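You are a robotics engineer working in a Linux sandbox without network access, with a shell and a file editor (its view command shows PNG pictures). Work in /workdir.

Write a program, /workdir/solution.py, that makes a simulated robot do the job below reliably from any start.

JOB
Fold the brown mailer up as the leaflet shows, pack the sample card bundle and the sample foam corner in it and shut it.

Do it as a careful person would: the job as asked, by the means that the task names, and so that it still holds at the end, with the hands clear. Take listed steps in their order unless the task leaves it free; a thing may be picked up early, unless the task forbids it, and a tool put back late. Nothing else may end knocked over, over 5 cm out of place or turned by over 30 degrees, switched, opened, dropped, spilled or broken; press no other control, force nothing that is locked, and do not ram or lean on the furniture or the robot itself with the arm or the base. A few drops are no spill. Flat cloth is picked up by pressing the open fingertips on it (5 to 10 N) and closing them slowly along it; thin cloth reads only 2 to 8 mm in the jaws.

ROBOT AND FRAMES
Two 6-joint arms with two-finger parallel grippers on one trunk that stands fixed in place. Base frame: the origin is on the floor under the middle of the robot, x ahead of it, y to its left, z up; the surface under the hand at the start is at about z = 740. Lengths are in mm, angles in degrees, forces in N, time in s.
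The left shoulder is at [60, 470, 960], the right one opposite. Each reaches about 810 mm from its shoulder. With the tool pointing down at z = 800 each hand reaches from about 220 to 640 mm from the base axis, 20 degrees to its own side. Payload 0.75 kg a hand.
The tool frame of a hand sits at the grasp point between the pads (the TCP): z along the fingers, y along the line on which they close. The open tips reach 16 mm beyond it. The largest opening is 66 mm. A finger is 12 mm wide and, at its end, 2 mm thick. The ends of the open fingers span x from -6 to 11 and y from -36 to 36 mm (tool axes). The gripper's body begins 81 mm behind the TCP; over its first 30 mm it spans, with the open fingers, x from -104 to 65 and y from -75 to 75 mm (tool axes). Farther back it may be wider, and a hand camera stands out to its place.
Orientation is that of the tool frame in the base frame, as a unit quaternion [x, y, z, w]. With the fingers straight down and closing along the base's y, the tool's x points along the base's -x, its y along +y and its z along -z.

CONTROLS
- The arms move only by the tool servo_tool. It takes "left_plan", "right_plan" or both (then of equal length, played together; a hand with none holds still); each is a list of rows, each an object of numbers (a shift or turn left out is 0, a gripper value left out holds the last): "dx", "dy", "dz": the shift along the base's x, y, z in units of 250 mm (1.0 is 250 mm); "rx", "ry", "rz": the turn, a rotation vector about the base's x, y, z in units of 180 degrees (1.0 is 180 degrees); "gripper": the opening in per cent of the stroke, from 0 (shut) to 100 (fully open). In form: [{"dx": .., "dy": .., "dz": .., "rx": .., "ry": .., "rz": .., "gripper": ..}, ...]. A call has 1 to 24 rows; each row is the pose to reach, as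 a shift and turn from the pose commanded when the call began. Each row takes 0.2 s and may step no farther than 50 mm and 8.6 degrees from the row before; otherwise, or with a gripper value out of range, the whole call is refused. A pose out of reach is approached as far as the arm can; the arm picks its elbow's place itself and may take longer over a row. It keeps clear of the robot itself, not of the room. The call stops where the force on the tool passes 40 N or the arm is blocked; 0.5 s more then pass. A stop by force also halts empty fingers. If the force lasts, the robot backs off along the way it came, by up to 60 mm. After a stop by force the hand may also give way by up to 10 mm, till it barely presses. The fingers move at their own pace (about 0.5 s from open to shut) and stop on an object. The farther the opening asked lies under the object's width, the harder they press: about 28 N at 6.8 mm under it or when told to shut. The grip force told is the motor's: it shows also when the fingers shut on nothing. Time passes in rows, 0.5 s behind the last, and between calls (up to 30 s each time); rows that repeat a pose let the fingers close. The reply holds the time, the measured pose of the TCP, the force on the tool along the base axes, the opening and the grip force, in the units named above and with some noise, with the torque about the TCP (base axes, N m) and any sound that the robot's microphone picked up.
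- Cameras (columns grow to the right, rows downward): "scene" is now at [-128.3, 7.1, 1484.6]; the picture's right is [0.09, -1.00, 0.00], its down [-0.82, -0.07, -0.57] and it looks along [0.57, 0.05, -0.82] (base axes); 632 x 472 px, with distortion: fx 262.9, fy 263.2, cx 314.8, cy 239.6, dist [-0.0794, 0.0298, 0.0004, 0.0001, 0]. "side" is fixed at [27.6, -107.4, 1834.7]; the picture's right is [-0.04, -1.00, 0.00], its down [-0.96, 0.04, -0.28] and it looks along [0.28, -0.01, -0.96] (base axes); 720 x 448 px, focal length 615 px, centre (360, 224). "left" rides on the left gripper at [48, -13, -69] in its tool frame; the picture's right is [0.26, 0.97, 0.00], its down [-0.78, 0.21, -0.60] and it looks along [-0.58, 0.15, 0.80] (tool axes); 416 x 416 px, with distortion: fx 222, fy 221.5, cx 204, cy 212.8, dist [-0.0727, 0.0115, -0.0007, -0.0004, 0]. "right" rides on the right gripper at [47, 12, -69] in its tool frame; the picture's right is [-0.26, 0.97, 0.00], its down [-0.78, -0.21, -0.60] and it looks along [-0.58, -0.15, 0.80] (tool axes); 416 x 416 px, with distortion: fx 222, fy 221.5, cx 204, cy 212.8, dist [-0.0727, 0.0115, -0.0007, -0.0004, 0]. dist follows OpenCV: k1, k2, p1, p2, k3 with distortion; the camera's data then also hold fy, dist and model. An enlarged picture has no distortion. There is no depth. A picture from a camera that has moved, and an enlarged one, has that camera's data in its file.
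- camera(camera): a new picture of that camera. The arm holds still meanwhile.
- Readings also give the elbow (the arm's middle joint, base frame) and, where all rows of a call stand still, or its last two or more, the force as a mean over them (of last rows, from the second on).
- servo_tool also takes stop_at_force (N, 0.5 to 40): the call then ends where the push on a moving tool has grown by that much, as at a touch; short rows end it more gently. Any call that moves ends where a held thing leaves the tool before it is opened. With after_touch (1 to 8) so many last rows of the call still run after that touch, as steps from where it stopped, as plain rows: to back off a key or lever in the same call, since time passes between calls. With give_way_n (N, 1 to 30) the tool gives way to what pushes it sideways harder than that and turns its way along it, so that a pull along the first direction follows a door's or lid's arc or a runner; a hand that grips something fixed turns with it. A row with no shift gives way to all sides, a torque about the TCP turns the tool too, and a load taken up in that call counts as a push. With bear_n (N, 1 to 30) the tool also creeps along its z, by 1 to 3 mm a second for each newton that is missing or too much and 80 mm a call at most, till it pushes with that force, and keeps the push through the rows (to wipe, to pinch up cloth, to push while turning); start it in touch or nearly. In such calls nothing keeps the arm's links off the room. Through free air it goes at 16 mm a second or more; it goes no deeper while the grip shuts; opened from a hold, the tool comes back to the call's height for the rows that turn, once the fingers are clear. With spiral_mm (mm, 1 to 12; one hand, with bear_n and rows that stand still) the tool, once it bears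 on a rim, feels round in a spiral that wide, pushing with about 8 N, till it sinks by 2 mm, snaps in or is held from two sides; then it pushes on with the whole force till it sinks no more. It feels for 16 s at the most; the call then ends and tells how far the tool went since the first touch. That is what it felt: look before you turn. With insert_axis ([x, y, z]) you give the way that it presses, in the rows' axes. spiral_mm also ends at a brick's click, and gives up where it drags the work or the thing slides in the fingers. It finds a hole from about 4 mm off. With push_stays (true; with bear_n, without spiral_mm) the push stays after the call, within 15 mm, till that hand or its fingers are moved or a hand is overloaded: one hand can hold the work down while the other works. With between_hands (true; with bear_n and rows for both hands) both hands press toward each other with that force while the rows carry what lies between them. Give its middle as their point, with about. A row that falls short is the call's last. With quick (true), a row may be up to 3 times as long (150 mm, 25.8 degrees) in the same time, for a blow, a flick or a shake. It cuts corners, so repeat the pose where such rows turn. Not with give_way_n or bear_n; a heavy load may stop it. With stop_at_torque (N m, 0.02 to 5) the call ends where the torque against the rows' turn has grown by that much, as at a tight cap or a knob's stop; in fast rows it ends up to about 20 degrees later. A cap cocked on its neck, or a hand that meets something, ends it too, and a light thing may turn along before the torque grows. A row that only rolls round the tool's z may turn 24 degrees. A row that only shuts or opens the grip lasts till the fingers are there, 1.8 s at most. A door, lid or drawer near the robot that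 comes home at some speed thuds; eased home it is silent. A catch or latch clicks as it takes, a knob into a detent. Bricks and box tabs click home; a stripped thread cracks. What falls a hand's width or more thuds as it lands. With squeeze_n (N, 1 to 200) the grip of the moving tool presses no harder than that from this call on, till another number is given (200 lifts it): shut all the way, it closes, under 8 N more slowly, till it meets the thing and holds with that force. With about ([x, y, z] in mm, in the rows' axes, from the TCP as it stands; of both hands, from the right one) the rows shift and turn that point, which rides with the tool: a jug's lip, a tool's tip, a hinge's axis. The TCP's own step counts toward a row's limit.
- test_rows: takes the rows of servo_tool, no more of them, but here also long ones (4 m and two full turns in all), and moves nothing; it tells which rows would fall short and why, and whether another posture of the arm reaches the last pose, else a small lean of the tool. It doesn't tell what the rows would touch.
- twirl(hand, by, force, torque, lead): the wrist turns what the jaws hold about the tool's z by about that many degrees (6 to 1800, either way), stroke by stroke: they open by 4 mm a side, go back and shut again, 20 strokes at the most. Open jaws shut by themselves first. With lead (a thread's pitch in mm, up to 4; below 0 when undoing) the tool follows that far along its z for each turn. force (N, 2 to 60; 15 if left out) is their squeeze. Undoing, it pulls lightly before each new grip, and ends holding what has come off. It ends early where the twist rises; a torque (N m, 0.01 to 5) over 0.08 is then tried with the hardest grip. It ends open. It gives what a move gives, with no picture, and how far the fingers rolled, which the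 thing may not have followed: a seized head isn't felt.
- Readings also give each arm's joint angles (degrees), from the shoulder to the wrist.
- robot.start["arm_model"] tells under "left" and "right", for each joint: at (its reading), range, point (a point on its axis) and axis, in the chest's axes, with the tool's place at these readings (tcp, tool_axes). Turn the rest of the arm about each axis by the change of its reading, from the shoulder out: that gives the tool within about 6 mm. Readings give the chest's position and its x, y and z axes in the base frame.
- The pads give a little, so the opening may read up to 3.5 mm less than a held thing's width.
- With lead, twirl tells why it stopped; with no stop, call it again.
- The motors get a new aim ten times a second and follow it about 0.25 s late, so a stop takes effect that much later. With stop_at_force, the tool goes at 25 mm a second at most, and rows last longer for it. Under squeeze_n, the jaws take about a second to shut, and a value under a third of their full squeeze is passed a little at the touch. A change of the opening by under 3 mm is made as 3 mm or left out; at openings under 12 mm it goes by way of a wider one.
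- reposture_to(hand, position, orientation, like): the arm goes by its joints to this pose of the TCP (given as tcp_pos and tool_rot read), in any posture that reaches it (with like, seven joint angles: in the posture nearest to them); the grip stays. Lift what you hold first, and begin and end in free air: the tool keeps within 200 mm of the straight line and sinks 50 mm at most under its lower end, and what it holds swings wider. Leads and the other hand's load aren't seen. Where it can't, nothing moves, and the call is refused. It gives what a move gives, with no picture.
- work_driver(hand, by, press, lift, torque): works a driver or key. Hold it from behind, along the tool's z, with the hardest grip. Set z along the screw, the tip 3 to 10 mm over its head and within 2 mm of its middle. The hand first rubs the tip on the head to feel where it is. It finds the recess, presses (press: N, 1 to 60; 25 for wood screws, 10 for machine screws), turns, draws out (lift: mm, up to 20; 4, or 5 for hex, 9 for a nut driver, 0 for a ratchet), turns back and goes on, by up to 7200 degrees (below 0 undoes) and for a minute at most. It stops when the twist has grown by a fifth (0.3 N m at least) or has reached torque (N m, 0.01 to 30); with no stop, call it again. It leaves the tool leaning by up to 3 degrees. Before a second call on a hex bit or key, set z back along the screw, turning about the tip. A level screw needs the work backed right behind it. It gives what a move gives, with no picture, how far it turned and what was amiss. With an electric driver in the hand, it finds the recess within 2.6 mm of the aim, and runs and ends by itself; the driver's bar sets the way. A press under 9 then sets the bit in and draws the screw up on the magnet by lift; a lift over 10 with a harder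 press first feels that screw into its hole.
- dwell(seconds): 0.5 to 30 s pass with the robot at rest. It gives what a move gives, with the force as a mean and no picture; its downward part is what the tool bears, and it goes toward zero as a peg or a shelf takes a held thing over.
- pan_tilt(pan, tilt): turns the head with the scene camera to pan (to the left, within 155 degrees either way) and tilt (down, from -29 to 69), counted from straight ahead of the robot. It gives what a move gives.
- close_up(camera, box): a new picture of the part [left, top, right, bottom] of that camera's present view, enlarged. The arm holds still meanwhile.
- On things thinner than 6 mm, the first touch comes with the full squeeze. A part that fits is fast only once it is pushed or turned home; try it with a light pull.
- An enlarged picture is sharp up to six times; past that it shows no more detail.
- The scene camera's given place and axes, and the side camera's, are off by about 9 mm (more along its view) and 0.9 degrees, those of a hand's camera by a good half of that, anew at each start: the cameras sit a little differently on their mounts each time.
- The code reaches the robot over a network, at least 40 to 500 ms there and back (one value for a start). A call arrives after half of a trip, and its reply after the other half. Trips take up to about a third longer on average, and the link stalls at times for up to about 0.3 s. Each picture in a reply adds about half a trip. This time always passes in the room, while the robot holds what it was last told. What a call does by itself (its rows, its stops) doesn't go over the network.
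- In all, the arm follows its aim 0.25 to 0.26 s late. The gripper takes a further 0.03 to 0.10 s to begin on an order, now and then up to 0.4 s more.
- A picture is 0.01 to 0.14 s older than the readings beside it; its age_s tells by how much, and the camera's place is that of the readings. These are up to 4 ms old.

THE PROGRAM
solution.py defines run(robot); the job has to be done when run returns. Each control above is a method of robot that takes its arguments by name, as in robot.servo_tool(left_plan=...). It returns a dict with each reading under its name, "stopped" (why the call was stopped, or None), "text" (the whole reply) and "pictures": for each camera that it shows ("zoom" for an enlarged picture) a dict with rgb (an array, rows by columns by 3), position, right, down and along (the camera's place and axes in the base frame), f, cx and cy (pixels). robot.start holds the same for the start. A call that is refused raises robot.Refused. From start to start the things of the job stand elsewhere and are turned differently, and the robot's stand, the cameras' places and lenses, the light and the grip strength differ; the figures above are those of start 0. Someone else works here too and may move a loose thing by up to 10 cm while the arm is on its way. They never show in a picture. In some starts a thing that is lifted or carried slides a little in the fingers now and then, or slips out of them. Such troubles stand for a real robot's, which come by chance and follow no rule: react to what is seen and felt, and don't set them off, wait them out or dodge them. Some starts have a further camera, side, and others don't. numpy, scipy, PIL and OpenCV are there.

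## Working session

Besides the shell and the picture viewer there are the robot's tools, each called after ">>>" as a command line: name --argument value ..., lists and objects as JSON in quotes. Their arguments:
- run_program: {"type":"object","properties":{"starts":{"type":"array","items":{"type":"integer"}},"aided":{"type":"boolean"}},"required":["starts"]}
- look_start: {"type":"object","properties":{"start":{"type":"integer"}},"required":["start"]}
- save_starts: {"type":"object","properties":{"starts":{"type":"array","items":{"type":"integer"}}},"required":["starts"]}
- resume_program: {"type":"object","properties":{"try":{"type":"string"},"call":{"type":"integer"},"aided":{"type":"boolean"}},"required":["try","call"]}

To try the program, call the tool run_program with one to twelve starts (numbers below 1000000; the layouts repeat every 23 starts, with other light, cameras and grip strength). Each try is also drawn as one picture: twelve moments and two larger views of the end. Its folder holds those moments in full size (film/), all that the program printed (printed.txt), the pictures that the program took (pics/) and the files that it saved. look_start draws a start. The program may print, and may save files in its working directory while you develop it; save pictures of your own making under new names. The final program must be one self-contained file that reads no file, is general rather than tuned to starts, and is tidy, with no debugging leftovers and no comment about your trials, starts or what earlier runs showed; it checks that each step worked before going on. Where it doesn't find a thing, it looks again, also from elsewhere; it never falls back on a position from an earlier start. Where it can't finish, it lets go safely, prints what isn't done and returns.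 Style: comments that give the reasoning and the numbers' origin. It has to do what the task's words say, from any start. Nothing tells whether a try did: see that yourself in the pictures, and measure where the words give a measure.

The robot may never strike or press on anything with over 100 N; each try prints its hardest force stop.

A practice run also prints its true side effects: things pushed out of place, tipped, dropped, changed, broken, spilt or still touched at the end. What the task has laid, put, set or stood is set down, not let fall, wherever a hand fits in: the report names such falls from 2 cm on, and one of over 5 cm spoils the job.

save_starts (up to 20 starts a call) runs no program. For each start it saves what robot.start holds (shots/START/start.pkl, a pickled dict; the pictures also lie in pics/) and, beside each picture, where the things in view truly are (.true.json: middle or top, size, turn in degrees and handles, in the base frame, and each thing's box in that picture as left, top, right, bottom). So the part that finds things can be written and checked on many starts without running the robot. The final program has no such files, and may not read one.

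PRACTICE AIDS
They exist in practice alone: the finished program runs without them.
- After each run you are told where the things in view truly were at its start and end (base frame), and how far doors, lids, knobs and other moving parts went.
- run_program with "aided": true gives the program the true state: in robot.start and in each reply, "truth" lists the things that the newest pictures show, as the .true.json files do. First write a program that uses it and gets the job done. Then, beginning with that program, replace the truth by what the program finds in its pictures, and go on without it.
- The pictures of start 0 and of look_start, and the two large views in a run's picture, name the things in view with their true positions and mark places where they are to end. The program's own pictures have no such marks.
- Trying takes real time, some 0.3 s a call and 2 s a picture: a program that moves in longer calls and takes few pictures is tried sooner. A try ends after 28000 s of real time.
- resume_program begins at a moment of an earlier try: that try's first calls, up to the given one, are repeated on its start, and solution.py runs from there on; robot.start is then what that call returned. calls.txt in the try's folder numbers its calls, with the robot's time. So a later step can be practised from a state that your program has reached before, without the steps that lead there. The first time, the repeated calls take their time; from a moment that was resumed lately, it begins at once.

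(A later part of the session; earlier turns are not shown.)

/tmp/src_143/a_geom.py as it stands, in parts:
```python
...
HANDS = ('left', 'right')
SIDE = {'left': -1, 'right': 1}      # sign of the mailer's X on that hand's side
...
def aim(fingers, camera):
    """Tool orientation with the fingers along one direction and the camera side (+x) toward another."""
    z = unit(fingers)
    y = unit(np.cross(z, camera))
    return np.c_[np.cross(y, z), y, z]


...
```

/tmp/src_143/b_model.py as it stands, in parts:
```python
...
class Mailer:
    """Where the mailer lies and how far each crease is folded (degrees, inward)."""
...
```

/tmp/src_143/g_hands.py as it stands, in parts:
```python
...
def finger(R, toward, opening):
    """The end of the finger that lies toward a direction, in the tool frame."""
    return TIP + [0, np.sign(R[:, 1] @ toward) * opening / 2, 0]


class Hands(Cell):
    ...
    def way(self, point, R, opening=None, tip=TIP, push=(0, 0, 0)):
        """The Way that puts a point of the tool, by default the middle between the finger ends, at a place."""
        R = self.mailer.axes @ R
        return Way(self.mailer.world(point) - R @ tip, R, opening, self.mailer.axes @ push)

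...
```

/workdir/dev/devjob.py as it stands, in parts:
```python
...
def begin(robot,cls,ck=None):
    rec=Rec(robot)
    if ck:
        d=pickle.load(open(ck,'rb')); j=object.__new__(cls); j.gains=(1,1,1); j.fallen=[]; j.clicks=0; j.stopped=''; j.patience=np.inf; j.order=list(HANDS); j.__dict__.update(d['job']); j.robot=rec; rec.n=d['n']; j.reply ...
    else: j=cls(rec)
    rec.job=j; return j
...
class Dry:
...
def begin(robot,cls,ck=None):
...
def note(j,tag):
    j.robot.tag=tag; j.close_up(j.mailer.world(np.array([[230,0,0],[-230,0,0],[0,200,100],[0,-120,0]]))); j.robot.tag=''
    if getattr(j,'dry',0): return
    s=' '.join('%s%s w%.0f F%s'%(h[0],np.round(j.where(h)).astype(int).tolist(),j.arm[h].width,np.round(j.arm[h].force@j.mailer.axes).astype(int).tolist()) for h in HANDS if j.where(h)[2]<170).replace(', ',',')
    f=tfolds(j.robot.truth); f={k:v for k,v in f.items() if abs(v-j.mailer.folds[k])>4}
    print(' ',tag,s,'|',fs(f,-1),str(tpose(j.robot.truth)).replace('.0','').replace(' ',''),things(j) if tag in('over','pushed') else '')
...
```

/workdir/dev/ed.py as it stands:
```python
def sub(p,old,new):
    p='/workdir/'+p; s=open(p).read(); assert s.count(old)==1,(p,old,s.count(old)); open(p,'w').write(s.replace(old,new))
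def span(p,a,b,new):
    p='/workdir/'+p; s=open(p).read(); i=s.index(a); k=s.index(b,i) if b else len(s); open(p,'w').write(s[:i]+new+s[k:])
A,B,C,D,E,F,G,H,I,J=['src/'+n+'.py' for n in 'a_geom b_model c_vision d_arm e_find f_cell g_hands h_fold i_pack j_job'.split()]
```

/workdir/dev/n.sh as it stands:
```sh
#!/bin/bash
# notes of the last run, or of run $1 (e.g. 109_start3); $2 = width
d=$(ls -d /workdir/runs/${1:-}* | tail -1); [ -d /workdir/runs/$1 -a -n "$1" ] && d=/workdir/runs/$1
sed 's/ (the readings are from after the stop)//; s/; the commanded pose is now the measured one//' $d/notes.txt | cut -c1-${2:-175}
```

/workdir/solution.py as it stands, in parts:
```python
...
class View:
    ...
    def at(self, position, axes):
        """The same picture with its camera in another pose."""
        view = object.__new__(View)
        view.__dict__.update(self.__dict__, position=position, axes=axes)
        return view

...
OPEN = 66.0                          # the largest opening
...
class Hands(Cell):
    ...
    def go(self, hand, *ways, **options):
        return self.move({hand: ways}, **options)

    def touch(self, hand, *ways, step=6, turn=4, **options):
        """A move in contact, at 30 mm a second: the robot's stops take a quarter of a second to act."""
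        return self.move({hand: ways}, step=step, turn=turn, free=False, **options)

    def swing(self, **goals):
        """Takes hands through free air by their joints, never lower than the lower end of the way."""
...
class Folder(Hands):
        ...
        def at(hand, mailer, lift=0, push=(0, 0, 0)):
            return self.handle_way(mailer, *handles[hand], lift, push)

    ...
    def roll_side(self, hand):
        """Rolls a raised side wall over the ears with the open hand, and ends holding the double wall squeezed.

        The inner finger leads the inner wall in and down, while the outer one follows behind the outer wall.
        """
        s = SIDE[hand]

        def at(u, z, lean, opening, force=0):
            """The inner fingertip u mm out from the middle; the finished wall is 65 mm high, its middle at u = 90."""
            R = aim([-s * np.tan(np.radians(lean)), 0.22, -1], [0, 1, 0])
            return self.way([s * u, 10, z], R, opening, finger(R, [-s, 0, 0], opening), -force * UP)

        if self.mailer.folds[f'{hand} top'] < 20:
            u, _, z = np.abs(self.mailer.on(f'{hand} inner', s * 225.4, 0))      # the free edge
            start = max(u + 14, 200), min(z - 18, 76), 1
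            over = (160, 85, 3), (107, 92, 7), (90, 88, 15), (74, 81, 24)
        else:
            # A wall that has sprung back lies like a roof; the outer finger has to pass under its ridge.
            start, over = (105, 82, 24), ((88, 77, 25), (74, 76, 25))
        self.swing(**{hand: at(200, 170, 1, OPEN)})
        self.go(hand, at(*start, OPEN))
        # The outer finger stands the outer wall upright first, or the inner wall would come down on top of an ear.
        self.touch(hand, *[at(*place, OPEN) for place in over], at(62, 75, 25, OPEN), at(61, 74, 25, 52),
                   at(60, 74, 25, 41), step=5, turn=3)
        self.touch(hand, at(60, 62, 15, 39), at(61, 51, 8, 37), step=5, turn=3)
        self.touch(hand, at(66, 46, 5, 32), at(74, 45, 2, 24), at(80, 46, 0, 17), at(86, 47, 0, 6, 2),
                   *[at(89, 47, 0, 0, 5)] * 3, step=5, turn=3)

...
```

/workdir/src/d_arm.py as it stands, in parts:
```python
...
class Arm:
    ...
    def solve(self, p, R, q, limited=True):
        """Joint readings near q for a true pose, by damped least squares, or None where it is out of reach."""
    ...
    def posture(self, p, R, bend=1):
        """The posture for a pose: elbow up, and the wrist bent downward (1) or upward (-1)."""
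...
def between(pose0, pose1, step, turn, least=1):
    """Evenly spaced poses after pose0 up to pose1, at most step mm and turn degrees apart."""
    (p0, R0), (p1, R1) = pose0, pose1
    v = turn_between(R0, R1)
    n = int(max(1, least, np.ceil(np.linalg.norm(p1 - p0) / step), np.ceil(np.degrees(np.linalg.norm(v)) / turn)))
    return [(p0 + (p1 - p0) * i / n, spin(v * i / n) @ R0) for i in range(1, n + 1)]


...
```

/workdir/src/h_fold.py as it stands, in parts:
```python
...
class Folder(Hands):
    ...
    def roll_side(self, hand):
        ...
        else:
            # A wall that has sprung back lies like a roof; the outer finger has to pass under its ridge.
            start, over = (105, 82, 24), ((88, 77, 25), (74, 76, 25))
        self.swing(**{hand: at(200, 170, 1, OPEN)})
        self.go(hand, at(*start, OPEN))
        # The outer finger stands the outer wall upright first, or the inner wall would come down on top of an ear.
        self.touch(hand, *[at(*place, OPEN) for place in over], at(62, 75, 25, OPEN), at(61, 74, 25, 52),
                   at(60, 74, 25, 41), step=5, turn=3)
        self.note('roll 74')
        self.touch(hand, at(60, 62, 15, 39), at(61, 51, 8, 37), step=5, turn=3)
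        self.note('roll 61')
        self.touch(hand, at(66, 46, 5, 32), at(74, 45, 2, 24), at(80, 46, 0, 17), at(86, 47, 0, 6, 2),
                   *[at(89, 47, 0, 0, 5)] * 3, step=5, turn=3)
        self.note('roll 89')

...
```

```bash
cd /workdir/dev; cat > /tmp/e1.py <<'EOF'
from ed import *
span(H,"            over = (160, 85, 3), (107, 92, 7)","        self.note('roll 74')",'''            over = [(*place, OPEN) for place in ((160, 85, 3), (107, 92, 7), (90, 88, 15), (74, 81, 24), (62, 75, 25))]
            over.append((61, 74, 25, 52))
        else:
            # A wall that has sprung back lies like a roof. The outer finger has to pass under its ridge, 50 mm up, and
            # the inner one over its free edge, 83 mm up, or the inner wall would jam edgewise between the pads.
            start, over = (115, 93, 44), [(56, 92, 44, OPEN), (58, 83, 38, 54)]
        self.swing(**{hand: at(200, 170, 1, OPEN)})
        self.go(hand, at(*start, OPEN))
        # The outer finger stands the outer wall upright first, or the inner wall would come down on top of an ear.
        self.touch(hand, *[at(*place) for place in over], at(60, 74, 25, 41), step=5, turn=3)
''')
EOF
PYTHONPATH=.:$PYTHONPATH python3 /tmp/e1.py; cd ..; sed -n 410,423p runs/148_start824/calls.txt | tr '\n' ';'; head -2 runs/148_start824/calls.txt
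printf "import sys; sys.path.insert(0,'/workdir/dev')\nfrom r1 import *\ndef run(robot): t10(robot,'144_start824:429')\n" > solution.py
```

```text
410 807.5 s servo_tool;411 813.1 s servo_tool;412 816.0 s servo_tool;413 816.8 s reposture_to;414 817.6 s reposture_to;415 817.8 s close_up;416 818.6 s close_up;417 820.2 s close_up;418 821.2 s close_up;419 822.3 s close_up;420 824.0 s close_up;421 830.8 s servo_tool;422 833.3 s servo_tool;423 835.0 s servo_tool;1 2.4 s reposture_to
2 3.9 s reposture_to
```

>>> resume_program --try "143_start824" --call 412 --aided true

```text
start 824: the program ran to its end; ended at 1055 s after 129 calls; force stops 0; side effects: none; picture: runs/149_start824/film.png
truly, at the start (base frame, mm): brown mailer middle [312.0, -130.0, 741.0], turned -77.0 degrees; sample card bundle middle [450.0, 192.0, 748.0], turned -41.0 degrees; brown mailer inside top [316.0, -129.0, 743.0], turned -77.0 degrees; sample foam corner middle [393.0, -464.0, 748.0], turned -72.0 degrees; brown mailer left outer wall middle [284.0, -8.0, 741.0], turned to -0.0 degrees (shut 90.0, open 0.0); brown mailer left wall top middle [276.0, 26.0, 741.0], turned to 0.0 degrees (shut 90.0, open 0.0); brown mailer left inner wall middle [269.0, 59.0, 741.0], turned to 0.0 degrees (shut 90.0, open 0.0); brown mailer left back ear middle [371.0, 1.0, 741.0], turned to 0.0 degrees (shut 90.0, open 0.0); brown mailer left front ear middle [202.0, -37.0, 741.0], turned to -0.0 degrees (shut 90.0, open 0.0); brown mailer back wall middle [398.0, -111.0, 741.0], turned to -0.0 degrees (shut 90.0, open 0.0); brown mailer front wall middle [226.0, -150.0, 741.0], turned to 0.0 degrees (shut 90.0, open 0.0); brown mailer left lid wing middle [459.0, 11.0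, 741.0], turned to 0.0 degrees (shut 90.0, open 0.0); brown mailer lid middle [482.0, -92.0, 741.0], turned to -0.0 degrees (shut 90.0, open 0.0); brown mailer right outer wall middle [339.0, -252.0, 741.0], turned to -0.0 degrees (shut 90.0, open 0.0); brown mailer right back ear middle [422.0, -223.0, 741.0], turned to 0.0 degrees (shut 90.0, open 0.0); brown mailer right front ear middle [253.0, -262.0, 741.0], turned to -0.0 degrees (shut 90.0, open 0.0)
truly, at the end (base frame, mm): brown mailer middle [423.0, 10.0, 741.0], turned -80.0 degrees; sample card bundle middle [367.0, 406.0, 748.0], turned -29.0 degrees; brown mailer inside top [427.0, 10.0, 743.0], turned -80.0 degrees; sample foam corner middle [393.0, -464.0, 748.0], turned -72.0 degrees; brown mailer left inner wall middle [389.0, 198.0, 754.0], turned to 22.8 degrees (shut 90.0, open 0.0); brown mailer left wall top middle [395.0, 167.0, 742.0], turned to 0.1 degrees (shut 90.0, open 0.0); brown mailer right wall top middle [448.0, -130.0, 786.0], turned to 32.1 degrees (shut 90.0, open 0.0); brown mailer right inner wall middle [444.0, -106.0, 807.0], turned to 71.5 degrees (shut 90.0, open 0.0); brown mailer left outer wall middle [401.0, 133.0, 742.0], turned to 0.0 degrees (shut 90.0, open 0.0); brown mailer left front ear middle [372.0, 91.0, 775.0], turned to 91.4 degrees (shut 90.0, open 0.0); brown mailer left lid wing middle [528.0, 135.0, 838.0], turned to 15.3 degrees (shut 90.0, open 0.0); brown mailer right front ear middle [404.0, -85.0, 775.0], turned to 89.3 degrees (shut 90.0, open 0.0); brown mailer left back ear middle [460.0, 112.0, 780.0], turned to 79.5 degrees (shut 90.0, open 0.0); brown mailer right outer wall middle [444.0, -106.0, 762.0], turned to 41.0 degrees (shut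 90.0, open 0.0); mailer leaflet middle [669.0, -423.0, 873.0], turned -94.0 degrees; brown mailer right back ear middle [494.0, -73.0, 780.0], turned to 80.3 degrees (shut 90.0, open 0.0)
truly, parts that move: brown mailer left outer wall turns from 90 (shut) to 0 (open) degrees: -0 at the start, -0 to 0.1 on the way, 0 at the end; brown mailer left wall top turns from 90 (shut) to 0 (open) degrees: 0 at the start, 0 to 0.2 on the way, 0.1 at the end; brown mailer left inner wall turns from 90 (shut) to 0 (open) degrees: 0 at the start, 0 to 23 on the way, 22.8 at the end; brown mailer left back ear turns from 90 (shut) to 0 (open) degrees: 0 at the start, 0 to 90.2 on the way, 79.5 at the end; brown mailer left front ear turns from 90 (shut) to 0 (open) degrees: -0 at the start, -0 to 91.5 on the way, 91.4 at the end; brown mailer back wall turns from 90 (shut) to 0 (open) degrees: -0 at the start, -0 to 92.4 on the way, 53.2 at the end; brown mailer front wall turns from 90 (shut) to 0 (open) degrees: 0 at the start, 0 to 81.8 on the way, 81.8 at the end; brown mailer left lid wing turns from 90 (shut) to 0 (open) degrees: 0 at the start, 0 to 15.3 on the way, 15.3 at the end
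FAILED the right wall is not locked
```

```bash
cd /workdir; cp /tmp/solution_143.py solution.py; dev/n.sh 149_start824 200 | head -100
```

```text
#432 look 382 5 -88 (-1 -4 -0 t0) rw=-5/nan ~ rt=90/33 ri=90/72 ro=90/50 rbe=90/70
#433 look 382 4 -89 (-1 -5 -1 t0) rw=-3/nan ~ rt=0/33 ri=17/72 rbe=81/70
#434 look 382 4 -89 (-1 -5 -1 t0) rw=-4/nan ~ rbe=81/70
#435 look 382 5 -89 (-1 -4 -1 t0) rw=-3/nan ~ rt=2/33 rbe=81/70
    misfits 43.79 46.47 0.05 2.94
#436 look 382 5 -89 (-1 -4 -1 t0) ro=49/50 back=52/nan ~ rbe=81/70
CK roof 436
#437 look 382 5 -89 (-1 -4 -1 t0) back=51/nan ~ rbe=81/70
  gripped l[-90,46,38] w2 F[-1,0,4] | flap=0 lbe=90 lw=15 rbe=70 rfe=89 [383,8,-88,0] 
  clamped l[-91,21,18] w2 F[1,0,25] | back=92 flap=0 lbe=89 lw=10 lid=-14 rbe=88 rfe=89 [382,7,-87,0] 
    TROUBLE the right arm does not reach [ 390. -169.  851.]
#452 look 395 -0 -86 (-1 -4 +0 t0) rw=-4/nan ~ rt=90/33 ri=90/72 ro=90/47 rbe=90/80
#453 look 396 -2 -86 (-0 -6 +0 t0) rw=-4/nan 
#454 look 396 -2 -86 (-0 -6 +0 t0) rw=23/nan 
#455 look 395 0 -86 (-1 -4 -0 t0) rw=-2/nan ~ rt=2/33
    misfits 45.98 0.1 0.12 2.92
#456 look 396 -1 -86 (-0 -5 +0 t0) ro=47/47 back=55/nan 
#457 look 396 -1 -86 (-0 -5 +0 t0) back=55/nan 
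  gripped l[-90,42,37] w2 F[0,0,5] | flap=0 lbe=90 lw=15 lid=-4 rfe=89 [397,3,-85,0] 
  clamped l[-91,21,17] w2 F[1,-1,24] | back=92 flap=0 lbe=89 lw=11 rbe=88 rfe=89 [397,3,-84,0] 
    TROUBLE the right arm does not reach [ 413. -174.  851.]
#472 look 410 -4 -83 (-1 -5 -0 t0) rw=100/nan ~ rt=90/32 ri=90/72 ro=90/47 rbe=90/80
#475 look 410 -5 -83 (-1 -6 -0 t0) rw=26/nan 
#478 look 410 -6 -83 (-1 -7 +0 t0) rw=27/nan 
#481 look 410 -4 -83 (-1 -5 -0 t0) rw=-2/nan ~ rt=2/32
    misfits 129.03 0.1 0.09 2.8
#482 look 410 -5 -83 (-1 -6 -0 t0) ro=46/47 back=56/nan 
#483 look 410 -5 -83 (-1 -6 -0 t0) back=56/nan 
  gripped l[-90,42,36] w2 F[0,1,3] | flap=0 lbe=90 lw=15 lid=-4 rfe=89 [411,-1,-83,0] 
  clamped l[-91,20,16] w2 F[1,0,25] | back=92 flap=0 lbe=89 lw=11 rbe=88 rfe=89 [411,0,-82,0] 
    TROUBLE the right arm does not reach [ 436. -188.  865.]
#498 look 423 -5 -81 (-1 -4 -1 t0) rw=100/nan ~ rt=90/32 ri=90/72 ro=90/47 rbe=90/80
#499 look 423 -7 -81 (-1 -6 -1 t0) rw=30/nan 
#502 look 424 -8 -80 (-0 -7 -0 t0) rw=30/nan 
#505 look 423 -6 -81 (-1 -5 -1 t0) rw=-2/nan ~ rt=2/32
    misfits 100.01 0.0 0.03 2.72
#506 look 423 -6 -81 (-1 -5 -1 t0) ro=46/47 back=55/nan 
#507 look 423 -6 -81 (-1 -5 -1 t0) back=55/nan 
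  gripped l[-91,43,36] w2 F[0,0,2] | flap=0 lbe=90 lw=15 lid=-4 rfe=89 [425,-1,-80,0] 
  clamped l[-92,22,16] w2 F[0,0,24] | back=92 flap=0 lbe=89 lw=11 rbe=88 rfe=89 [425,-1,-79,0] 
    TROUBLE the right arm does not reach [ 458. -189.  865.]
#520 look 437 -7 -78 (-1 -4 -1 t0) rw=104/nan ~ rt=90/32 ri=90/72 ro=90/47 rbe=90/80
#521 look 437 -8 -78 (-1 -5 -1 t0) rw=-2/nan 
#522 look 438 -10 -77 (-0 -7 -0 t0) rw=31/nan 
#523 look 437 -8 -78 (-1 -5 -1 t0) rw=-2/nan ~ rt=2/32
    misfits 85.16 0.0 0.0 2.64
#524 look 437 -8 -78 (-1 -5 -1 t0) ro=45/47 back=53/nan 
#525 look 437 -8 -78 (-1 -5 -1 t0) back=53/nan 
    drag (-125, -15, 5) (30, 15, 5)
#535 look 408 7 -83 (-1 -6 -0 t0)  ~ rbe=81/69
  gripped l[-91,44,37] w2 F[0,0,4] | flap=0 lbe=90 lw=15 rbe=69 rfe=89 [410,12,-83,0] 
  clamped l[-92,22,17] w2 F[0,-2,25] | back=92 flap=0 lbe=89 lw=11 lid=-13 rbe=88 rfe=89 [410,11,-81,0] 
    TROUBLE the right arm does not reach [ 434. -165.  851.]
#550 look 422 6 -80 (-1 -4 -0 t0) rw=100/nan ~ rt=90/32 ri=90/72 ro=90/41 rbe=90/80
#551 look 423 3 -80 (-0 -7 +0 t0) rw=-4/nan 
#554 look 423 5 -80 (-0 -5 -0 t0) rw=-2/nan 
#557 look 423 4 -80 (-0 -6 -0 t0) rw=-3/nan ~ rt=2/32
    misfits 110.31 0.01 1.14 3.23
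#558 look 423 5 -80 (-0 -5 -0 t0) ro=39/41 back=55/nan 
```

```bash
cd /workdir/dev; cat > /tmp/r2.py <<'EOF'
from go import *
j=begin(Dry(),Job,'/workdir/runs/144_start824/ck_429.pkl')
for lean,fw in ((25,.22),(32,.22),(36,.22),(40,.22),(44,.22),(32,.1),(36,.1),(40,.1),(44,.1),(36,0),(40,0),(44,0)):
  out=[]
  for hand in HANDS:
    s=SIDE[hand]; arm=j.arm[hand]; res=[]
    for x,y,yaw in itertools.product((365,395,425),(-20,10,30),(-96,-90,-84)):
        j.mailer=Mailer(x,y,yaw,j.mailer.folds)
        def at(u,z,l,f,o=OPEN):
            R=aim([-s*np.tan(np.radians(l)),f,-1],[0,1,0]); return j.way([s*u,10,z],R,o,finger(R,[-s,0,0],o))
        z=47+66*np.sin(np.radians(lean))
        W=[at(200,170,1,.22),at(115,z,lean,fw),at(54,z,lean,fw),at(60,74,25,.22,41)]
        q=arm.posture(W[0].p,W[0].R); m=99; m4=0
        for a,b in zip(W,W[1:]):
            for p,R in between((a.p,a.R),(b.p,b.R),20,5):
                q=None if q is None else arm.solve(p,R,q)
                if q is not None: m=min(m,np.degrees(q[4])); m4=max(m4,abs(np.degrees(q[3])))
        res.append((-99,999) if q is None else (m,m4))
    res=np.array(res); out.append('%s fail %d bend min %.0f med %.0f roll %.0f'%(hand,(res[:,0]<-90).sum(),res[res[:,0]>-90,0].min() if (res[:,0]>-90).any() else -99,np.median(res[:,0]),np.median(res[:,1])))
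  print(lean,fw,' | '.join(out))
print(np.degrees(j.arm['right'].limits).round())
EOF
OMP_NUM_THREADS=1 PYTHONPATH=.:$PYTHONPATH python3 /tmp/r2.py
```

```text
25 0.22 left fail 9 bend min 15 med 18 roll 30 | right fail 3 bend min 12 med 19 roll 30
32 0.22 left fail 27 bend min -99 med -99 roll 999 | right fail 25 bend min 14 med -99 roll 999
36 0.22 left fail 27 bend min -99 med -99 roll 999 | right fail 27 bend min -99 med -99 roll 999
40 0.22 left fail 27 bend min -99 med -99 roll 999 | right fail 27 bend min -99 med -99 roll 999
44 0.22 left fail 27 bend min -99 med -99 roll 999 | right fail 27 bend min -99 med -99 roll 999
32 0.1 left fail 27 bend min -99 med -99 roll 999 | right fail 25 bend min 22 med -99 roll 999
36 0.1 left fail 27 bend min -99 med -99 roll 999 | right fail 27 bend min -99 med -99 roll 999
40 0.1 left fail 27 bend min -99 med -99 roll 999 | right fail 27 bend min -99 med -99 roll 999
44 0.1 left fail 27 bend min -99 med -99 roll 999 | right fail 27 bend min -99 med -99 roll 999
36 0 left fail 27 bend min -99 med -99 roll 999 | right fail 27 bend min -99 med -99 roll 999
40 0 left fail 27 bend min -99 med -99 roll 999 | right fail 27 bend min -99 med -99 roll 999
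44 0 left fail 27 bend min -99 med -99 roll 999 | right fail 27 bend min -99 med -99 roll 999
[[-175.  175.]
 [-104.   70.]
 [   2.  178.]
 [-175.  175.]
 [-105.  126.]
 [-175.  175.]]
```

```bash
cd /workdir/dev; cat > /tmp/r2.py <<'EOF'
from go import *
j=begin(Dry(),Job,'/workdir/runs/144_start824/ck_429.pkl')
for hand in HANDS:
    s=SIDE[hand]; arm=j.arm[hand]; j.mailer=Mailer(395,10,-90,j.mailer.folds)
    def at(u,z,l,f,o=OPEN):
        R=aim([-s*np.tan(np.radians(l)),f,-1],[0,1,0]); return j.way([s*u,10,z],R,o,finger(R,[-s,0,0],o))
    for a in ((200,170,1,.22),(60,74,25,.22,41),(105,82,24,.22),(115,85,32,.22),(115,88,38,.22),(115,93,44,.22),(56,92,44,.22),(115,88,38,0),(56,88,38,0),(115,88,38,-.15),(56,88,38,-.15),(115,88,38,.45),(56,88,38,.45)):
        w=at(*a); q=arm.posture(w.p,w.R); print(hand,a,None if q is None else np.degrees(q).round())
EOF
OMP_NUM_THREADS=1 PYTHONPATH=.:$PYTHONPATH python3 /tmp/r2.py
```

```text
left (200, 170, 1, 0.22) [  38.    9.  107.  -12.   55. -140.]
left (60, 74, 25, 0.22, 41) [  45.   29.  103.   18.   25. -153.]
left (105, 82, 24, 0.22) [  39.   23.  111.   24.   24. -164.]
left (115, 85, 32, 0.22) [ 35.  23. 116.  53.  23. 166.]
left (115, 88, 38, 0.22) [ 33.  24. 118.  70.  27. 148.]
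left (115, 93, 44, 0.22) [ 30.  25. 119.  82.  32. 135.]
left (56, 92, 44, 0.22) [ 38.  29. 111.  81.  27. 144.]
left (115, 88, 38, 0) [ 29.  27. 111.  56.  39. 160.]
left (56, 88, 38, 0) [ 36.  32. 102.  53.  37. 169.]
left (115, 88, 38, -0.15) [ 28.  31. 105.  50.  48. 164.]
left (56, 88, 38, -0.15) [ 35.  35.  97.  49.  46. 172.]
left (115, 88, 38, 0.45) [ 37.  22. 124. 104.  17. 118.]
left (56, 88, 38, 0.45) [ 44.  27. 115.  97.  12. 131.]
right (200, 170, 1, 0.22) [  41.   11.  104.  -10.   54. -134.]
right (60, 74, 25, 0.22, 41) [  47.   31.   99.   19.   24. -145.]
right (105, 82, 24, 0.22) [  42.   25.  108.   24.   22. -155.]
right (115, 85, 32, 0.22) [ 38.  24. 113.  54.  21. 174.]
right (115, 88, 38, 0.22) [ 36.  25. 115.  73.  23. 155.]
right (115, 93, 44, 0.22) [ 33.  26. 116.  86.  28. 141.]
right (56, 92, 44, 0.22) [ 41.  31. 108.  83.  24. 151.]
right (115, 88, 38, 0) [ 32.  29. 108.  59.  36. 166.]
right (56, 88, 38, 0) None
right (115, 88, 38, -0.15) [ 31.  32. 102.  53.  45. 171.]
right (56, 88, 38, -0.15) None
right (115, 88, 38, 0.45) [ 40.  24. 121. 107.  13. 124.]
right (56, 88, 38, 0.45) [ 47.  28. 111.  95.   8. 142.]
```

```bash
cd /workdir; diff -r /tmp/src_143 src; cmp solution.py /tmp/solution_143.py && echo same; wc -l src/*
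```

```text
diff -r /tmp/src_143/d_arm.py src/d_arm.py
162,167c162,169
<         try:
<             self.take(self.robot.reposture_to(hand=hand, position=(p + TABLE).tolist(),
<                                               orientation=Rotation.from_matrix(R).as_quat().tolist(),
<                                               like=np.insert(np.degrees(command), 2, 0).tolist()))
<         except self.robot.Refused as reason:
<             raise Blocked(f'the {hand} arm finds no way to {np.round(p + TABLE)}') from reason
---
>         for _ in range(6):                           # the robot's search for a way may fail once and succeed next time
>             with contextlib.suppress(self.robot.Refused):
>                 self.take(self.robot.reposture_to(hand=hand, position=(p + TABLE).tolist(),
>                                                   orientation=Rotation.from_matrix(R).as_quat().tolist(),
>                                                   like=np.insert(np.degrees(command), 2, 0).tolist()))
>                 break
>         else:
>             raise Blocked(f'the {hand} arm finds no way to {np.round(p + TABLE)}')
diff -r /tmp/src_143/h_fold.py src/h_fold.py
373c373,374
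<             over = (160, 85, 3), (107, 92, 7), (90, 88, 15), (74, 81, 24)
---
>             over = [(*place, OPEN) for place in ((160, 85, 3), (107, 92, 7), (90, 88, 15), (74, 81, 24), (62, 75, 25))]
>             over.append((61, 74, 25, 52))
375,376c376,378
<             # A wall that has sprung back lies like a roof; the outer finger has to pass under its ridge.
<             start, over = (105, 82, 24), ((88, 77, 25), (74, 76, 25))
---
>             # A wall that has sprung back lies like a roof. The outer finger has to pass under its ridge, 50 mm up, and
>             # the inner one over its free edge, 83 mm up, or the inner wall would jam edgewise between the pads.
>             start, over = (115, 93, 44), [(56, 92, 44, OPEN), (58, 83, 38, 54)]
380,381c382
<         self.touch(hand, *[at(*place, OPEN) for place in over], at(62, 75, 25, OPEN), at(61, 74, 25, 52),
<                    at(60, 74, 25, 41), step=5, turn=3)
---
>         self.touch(hand, *[at(*place) for place in over], at(60, 74, 25, 41), step=5, turn=3)
same
    77 src/a_geom.py
   115 src/b_model.py
   217 src/c_vision.py
   298 src/d_arm.py
   244 src/e_find.py
   179 src/f_cell.py
   129 src/g_hands.py
   571 src/h_fold.py
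   308 src/i_pack.py
   336 src/j_job.py
  2474 total
```

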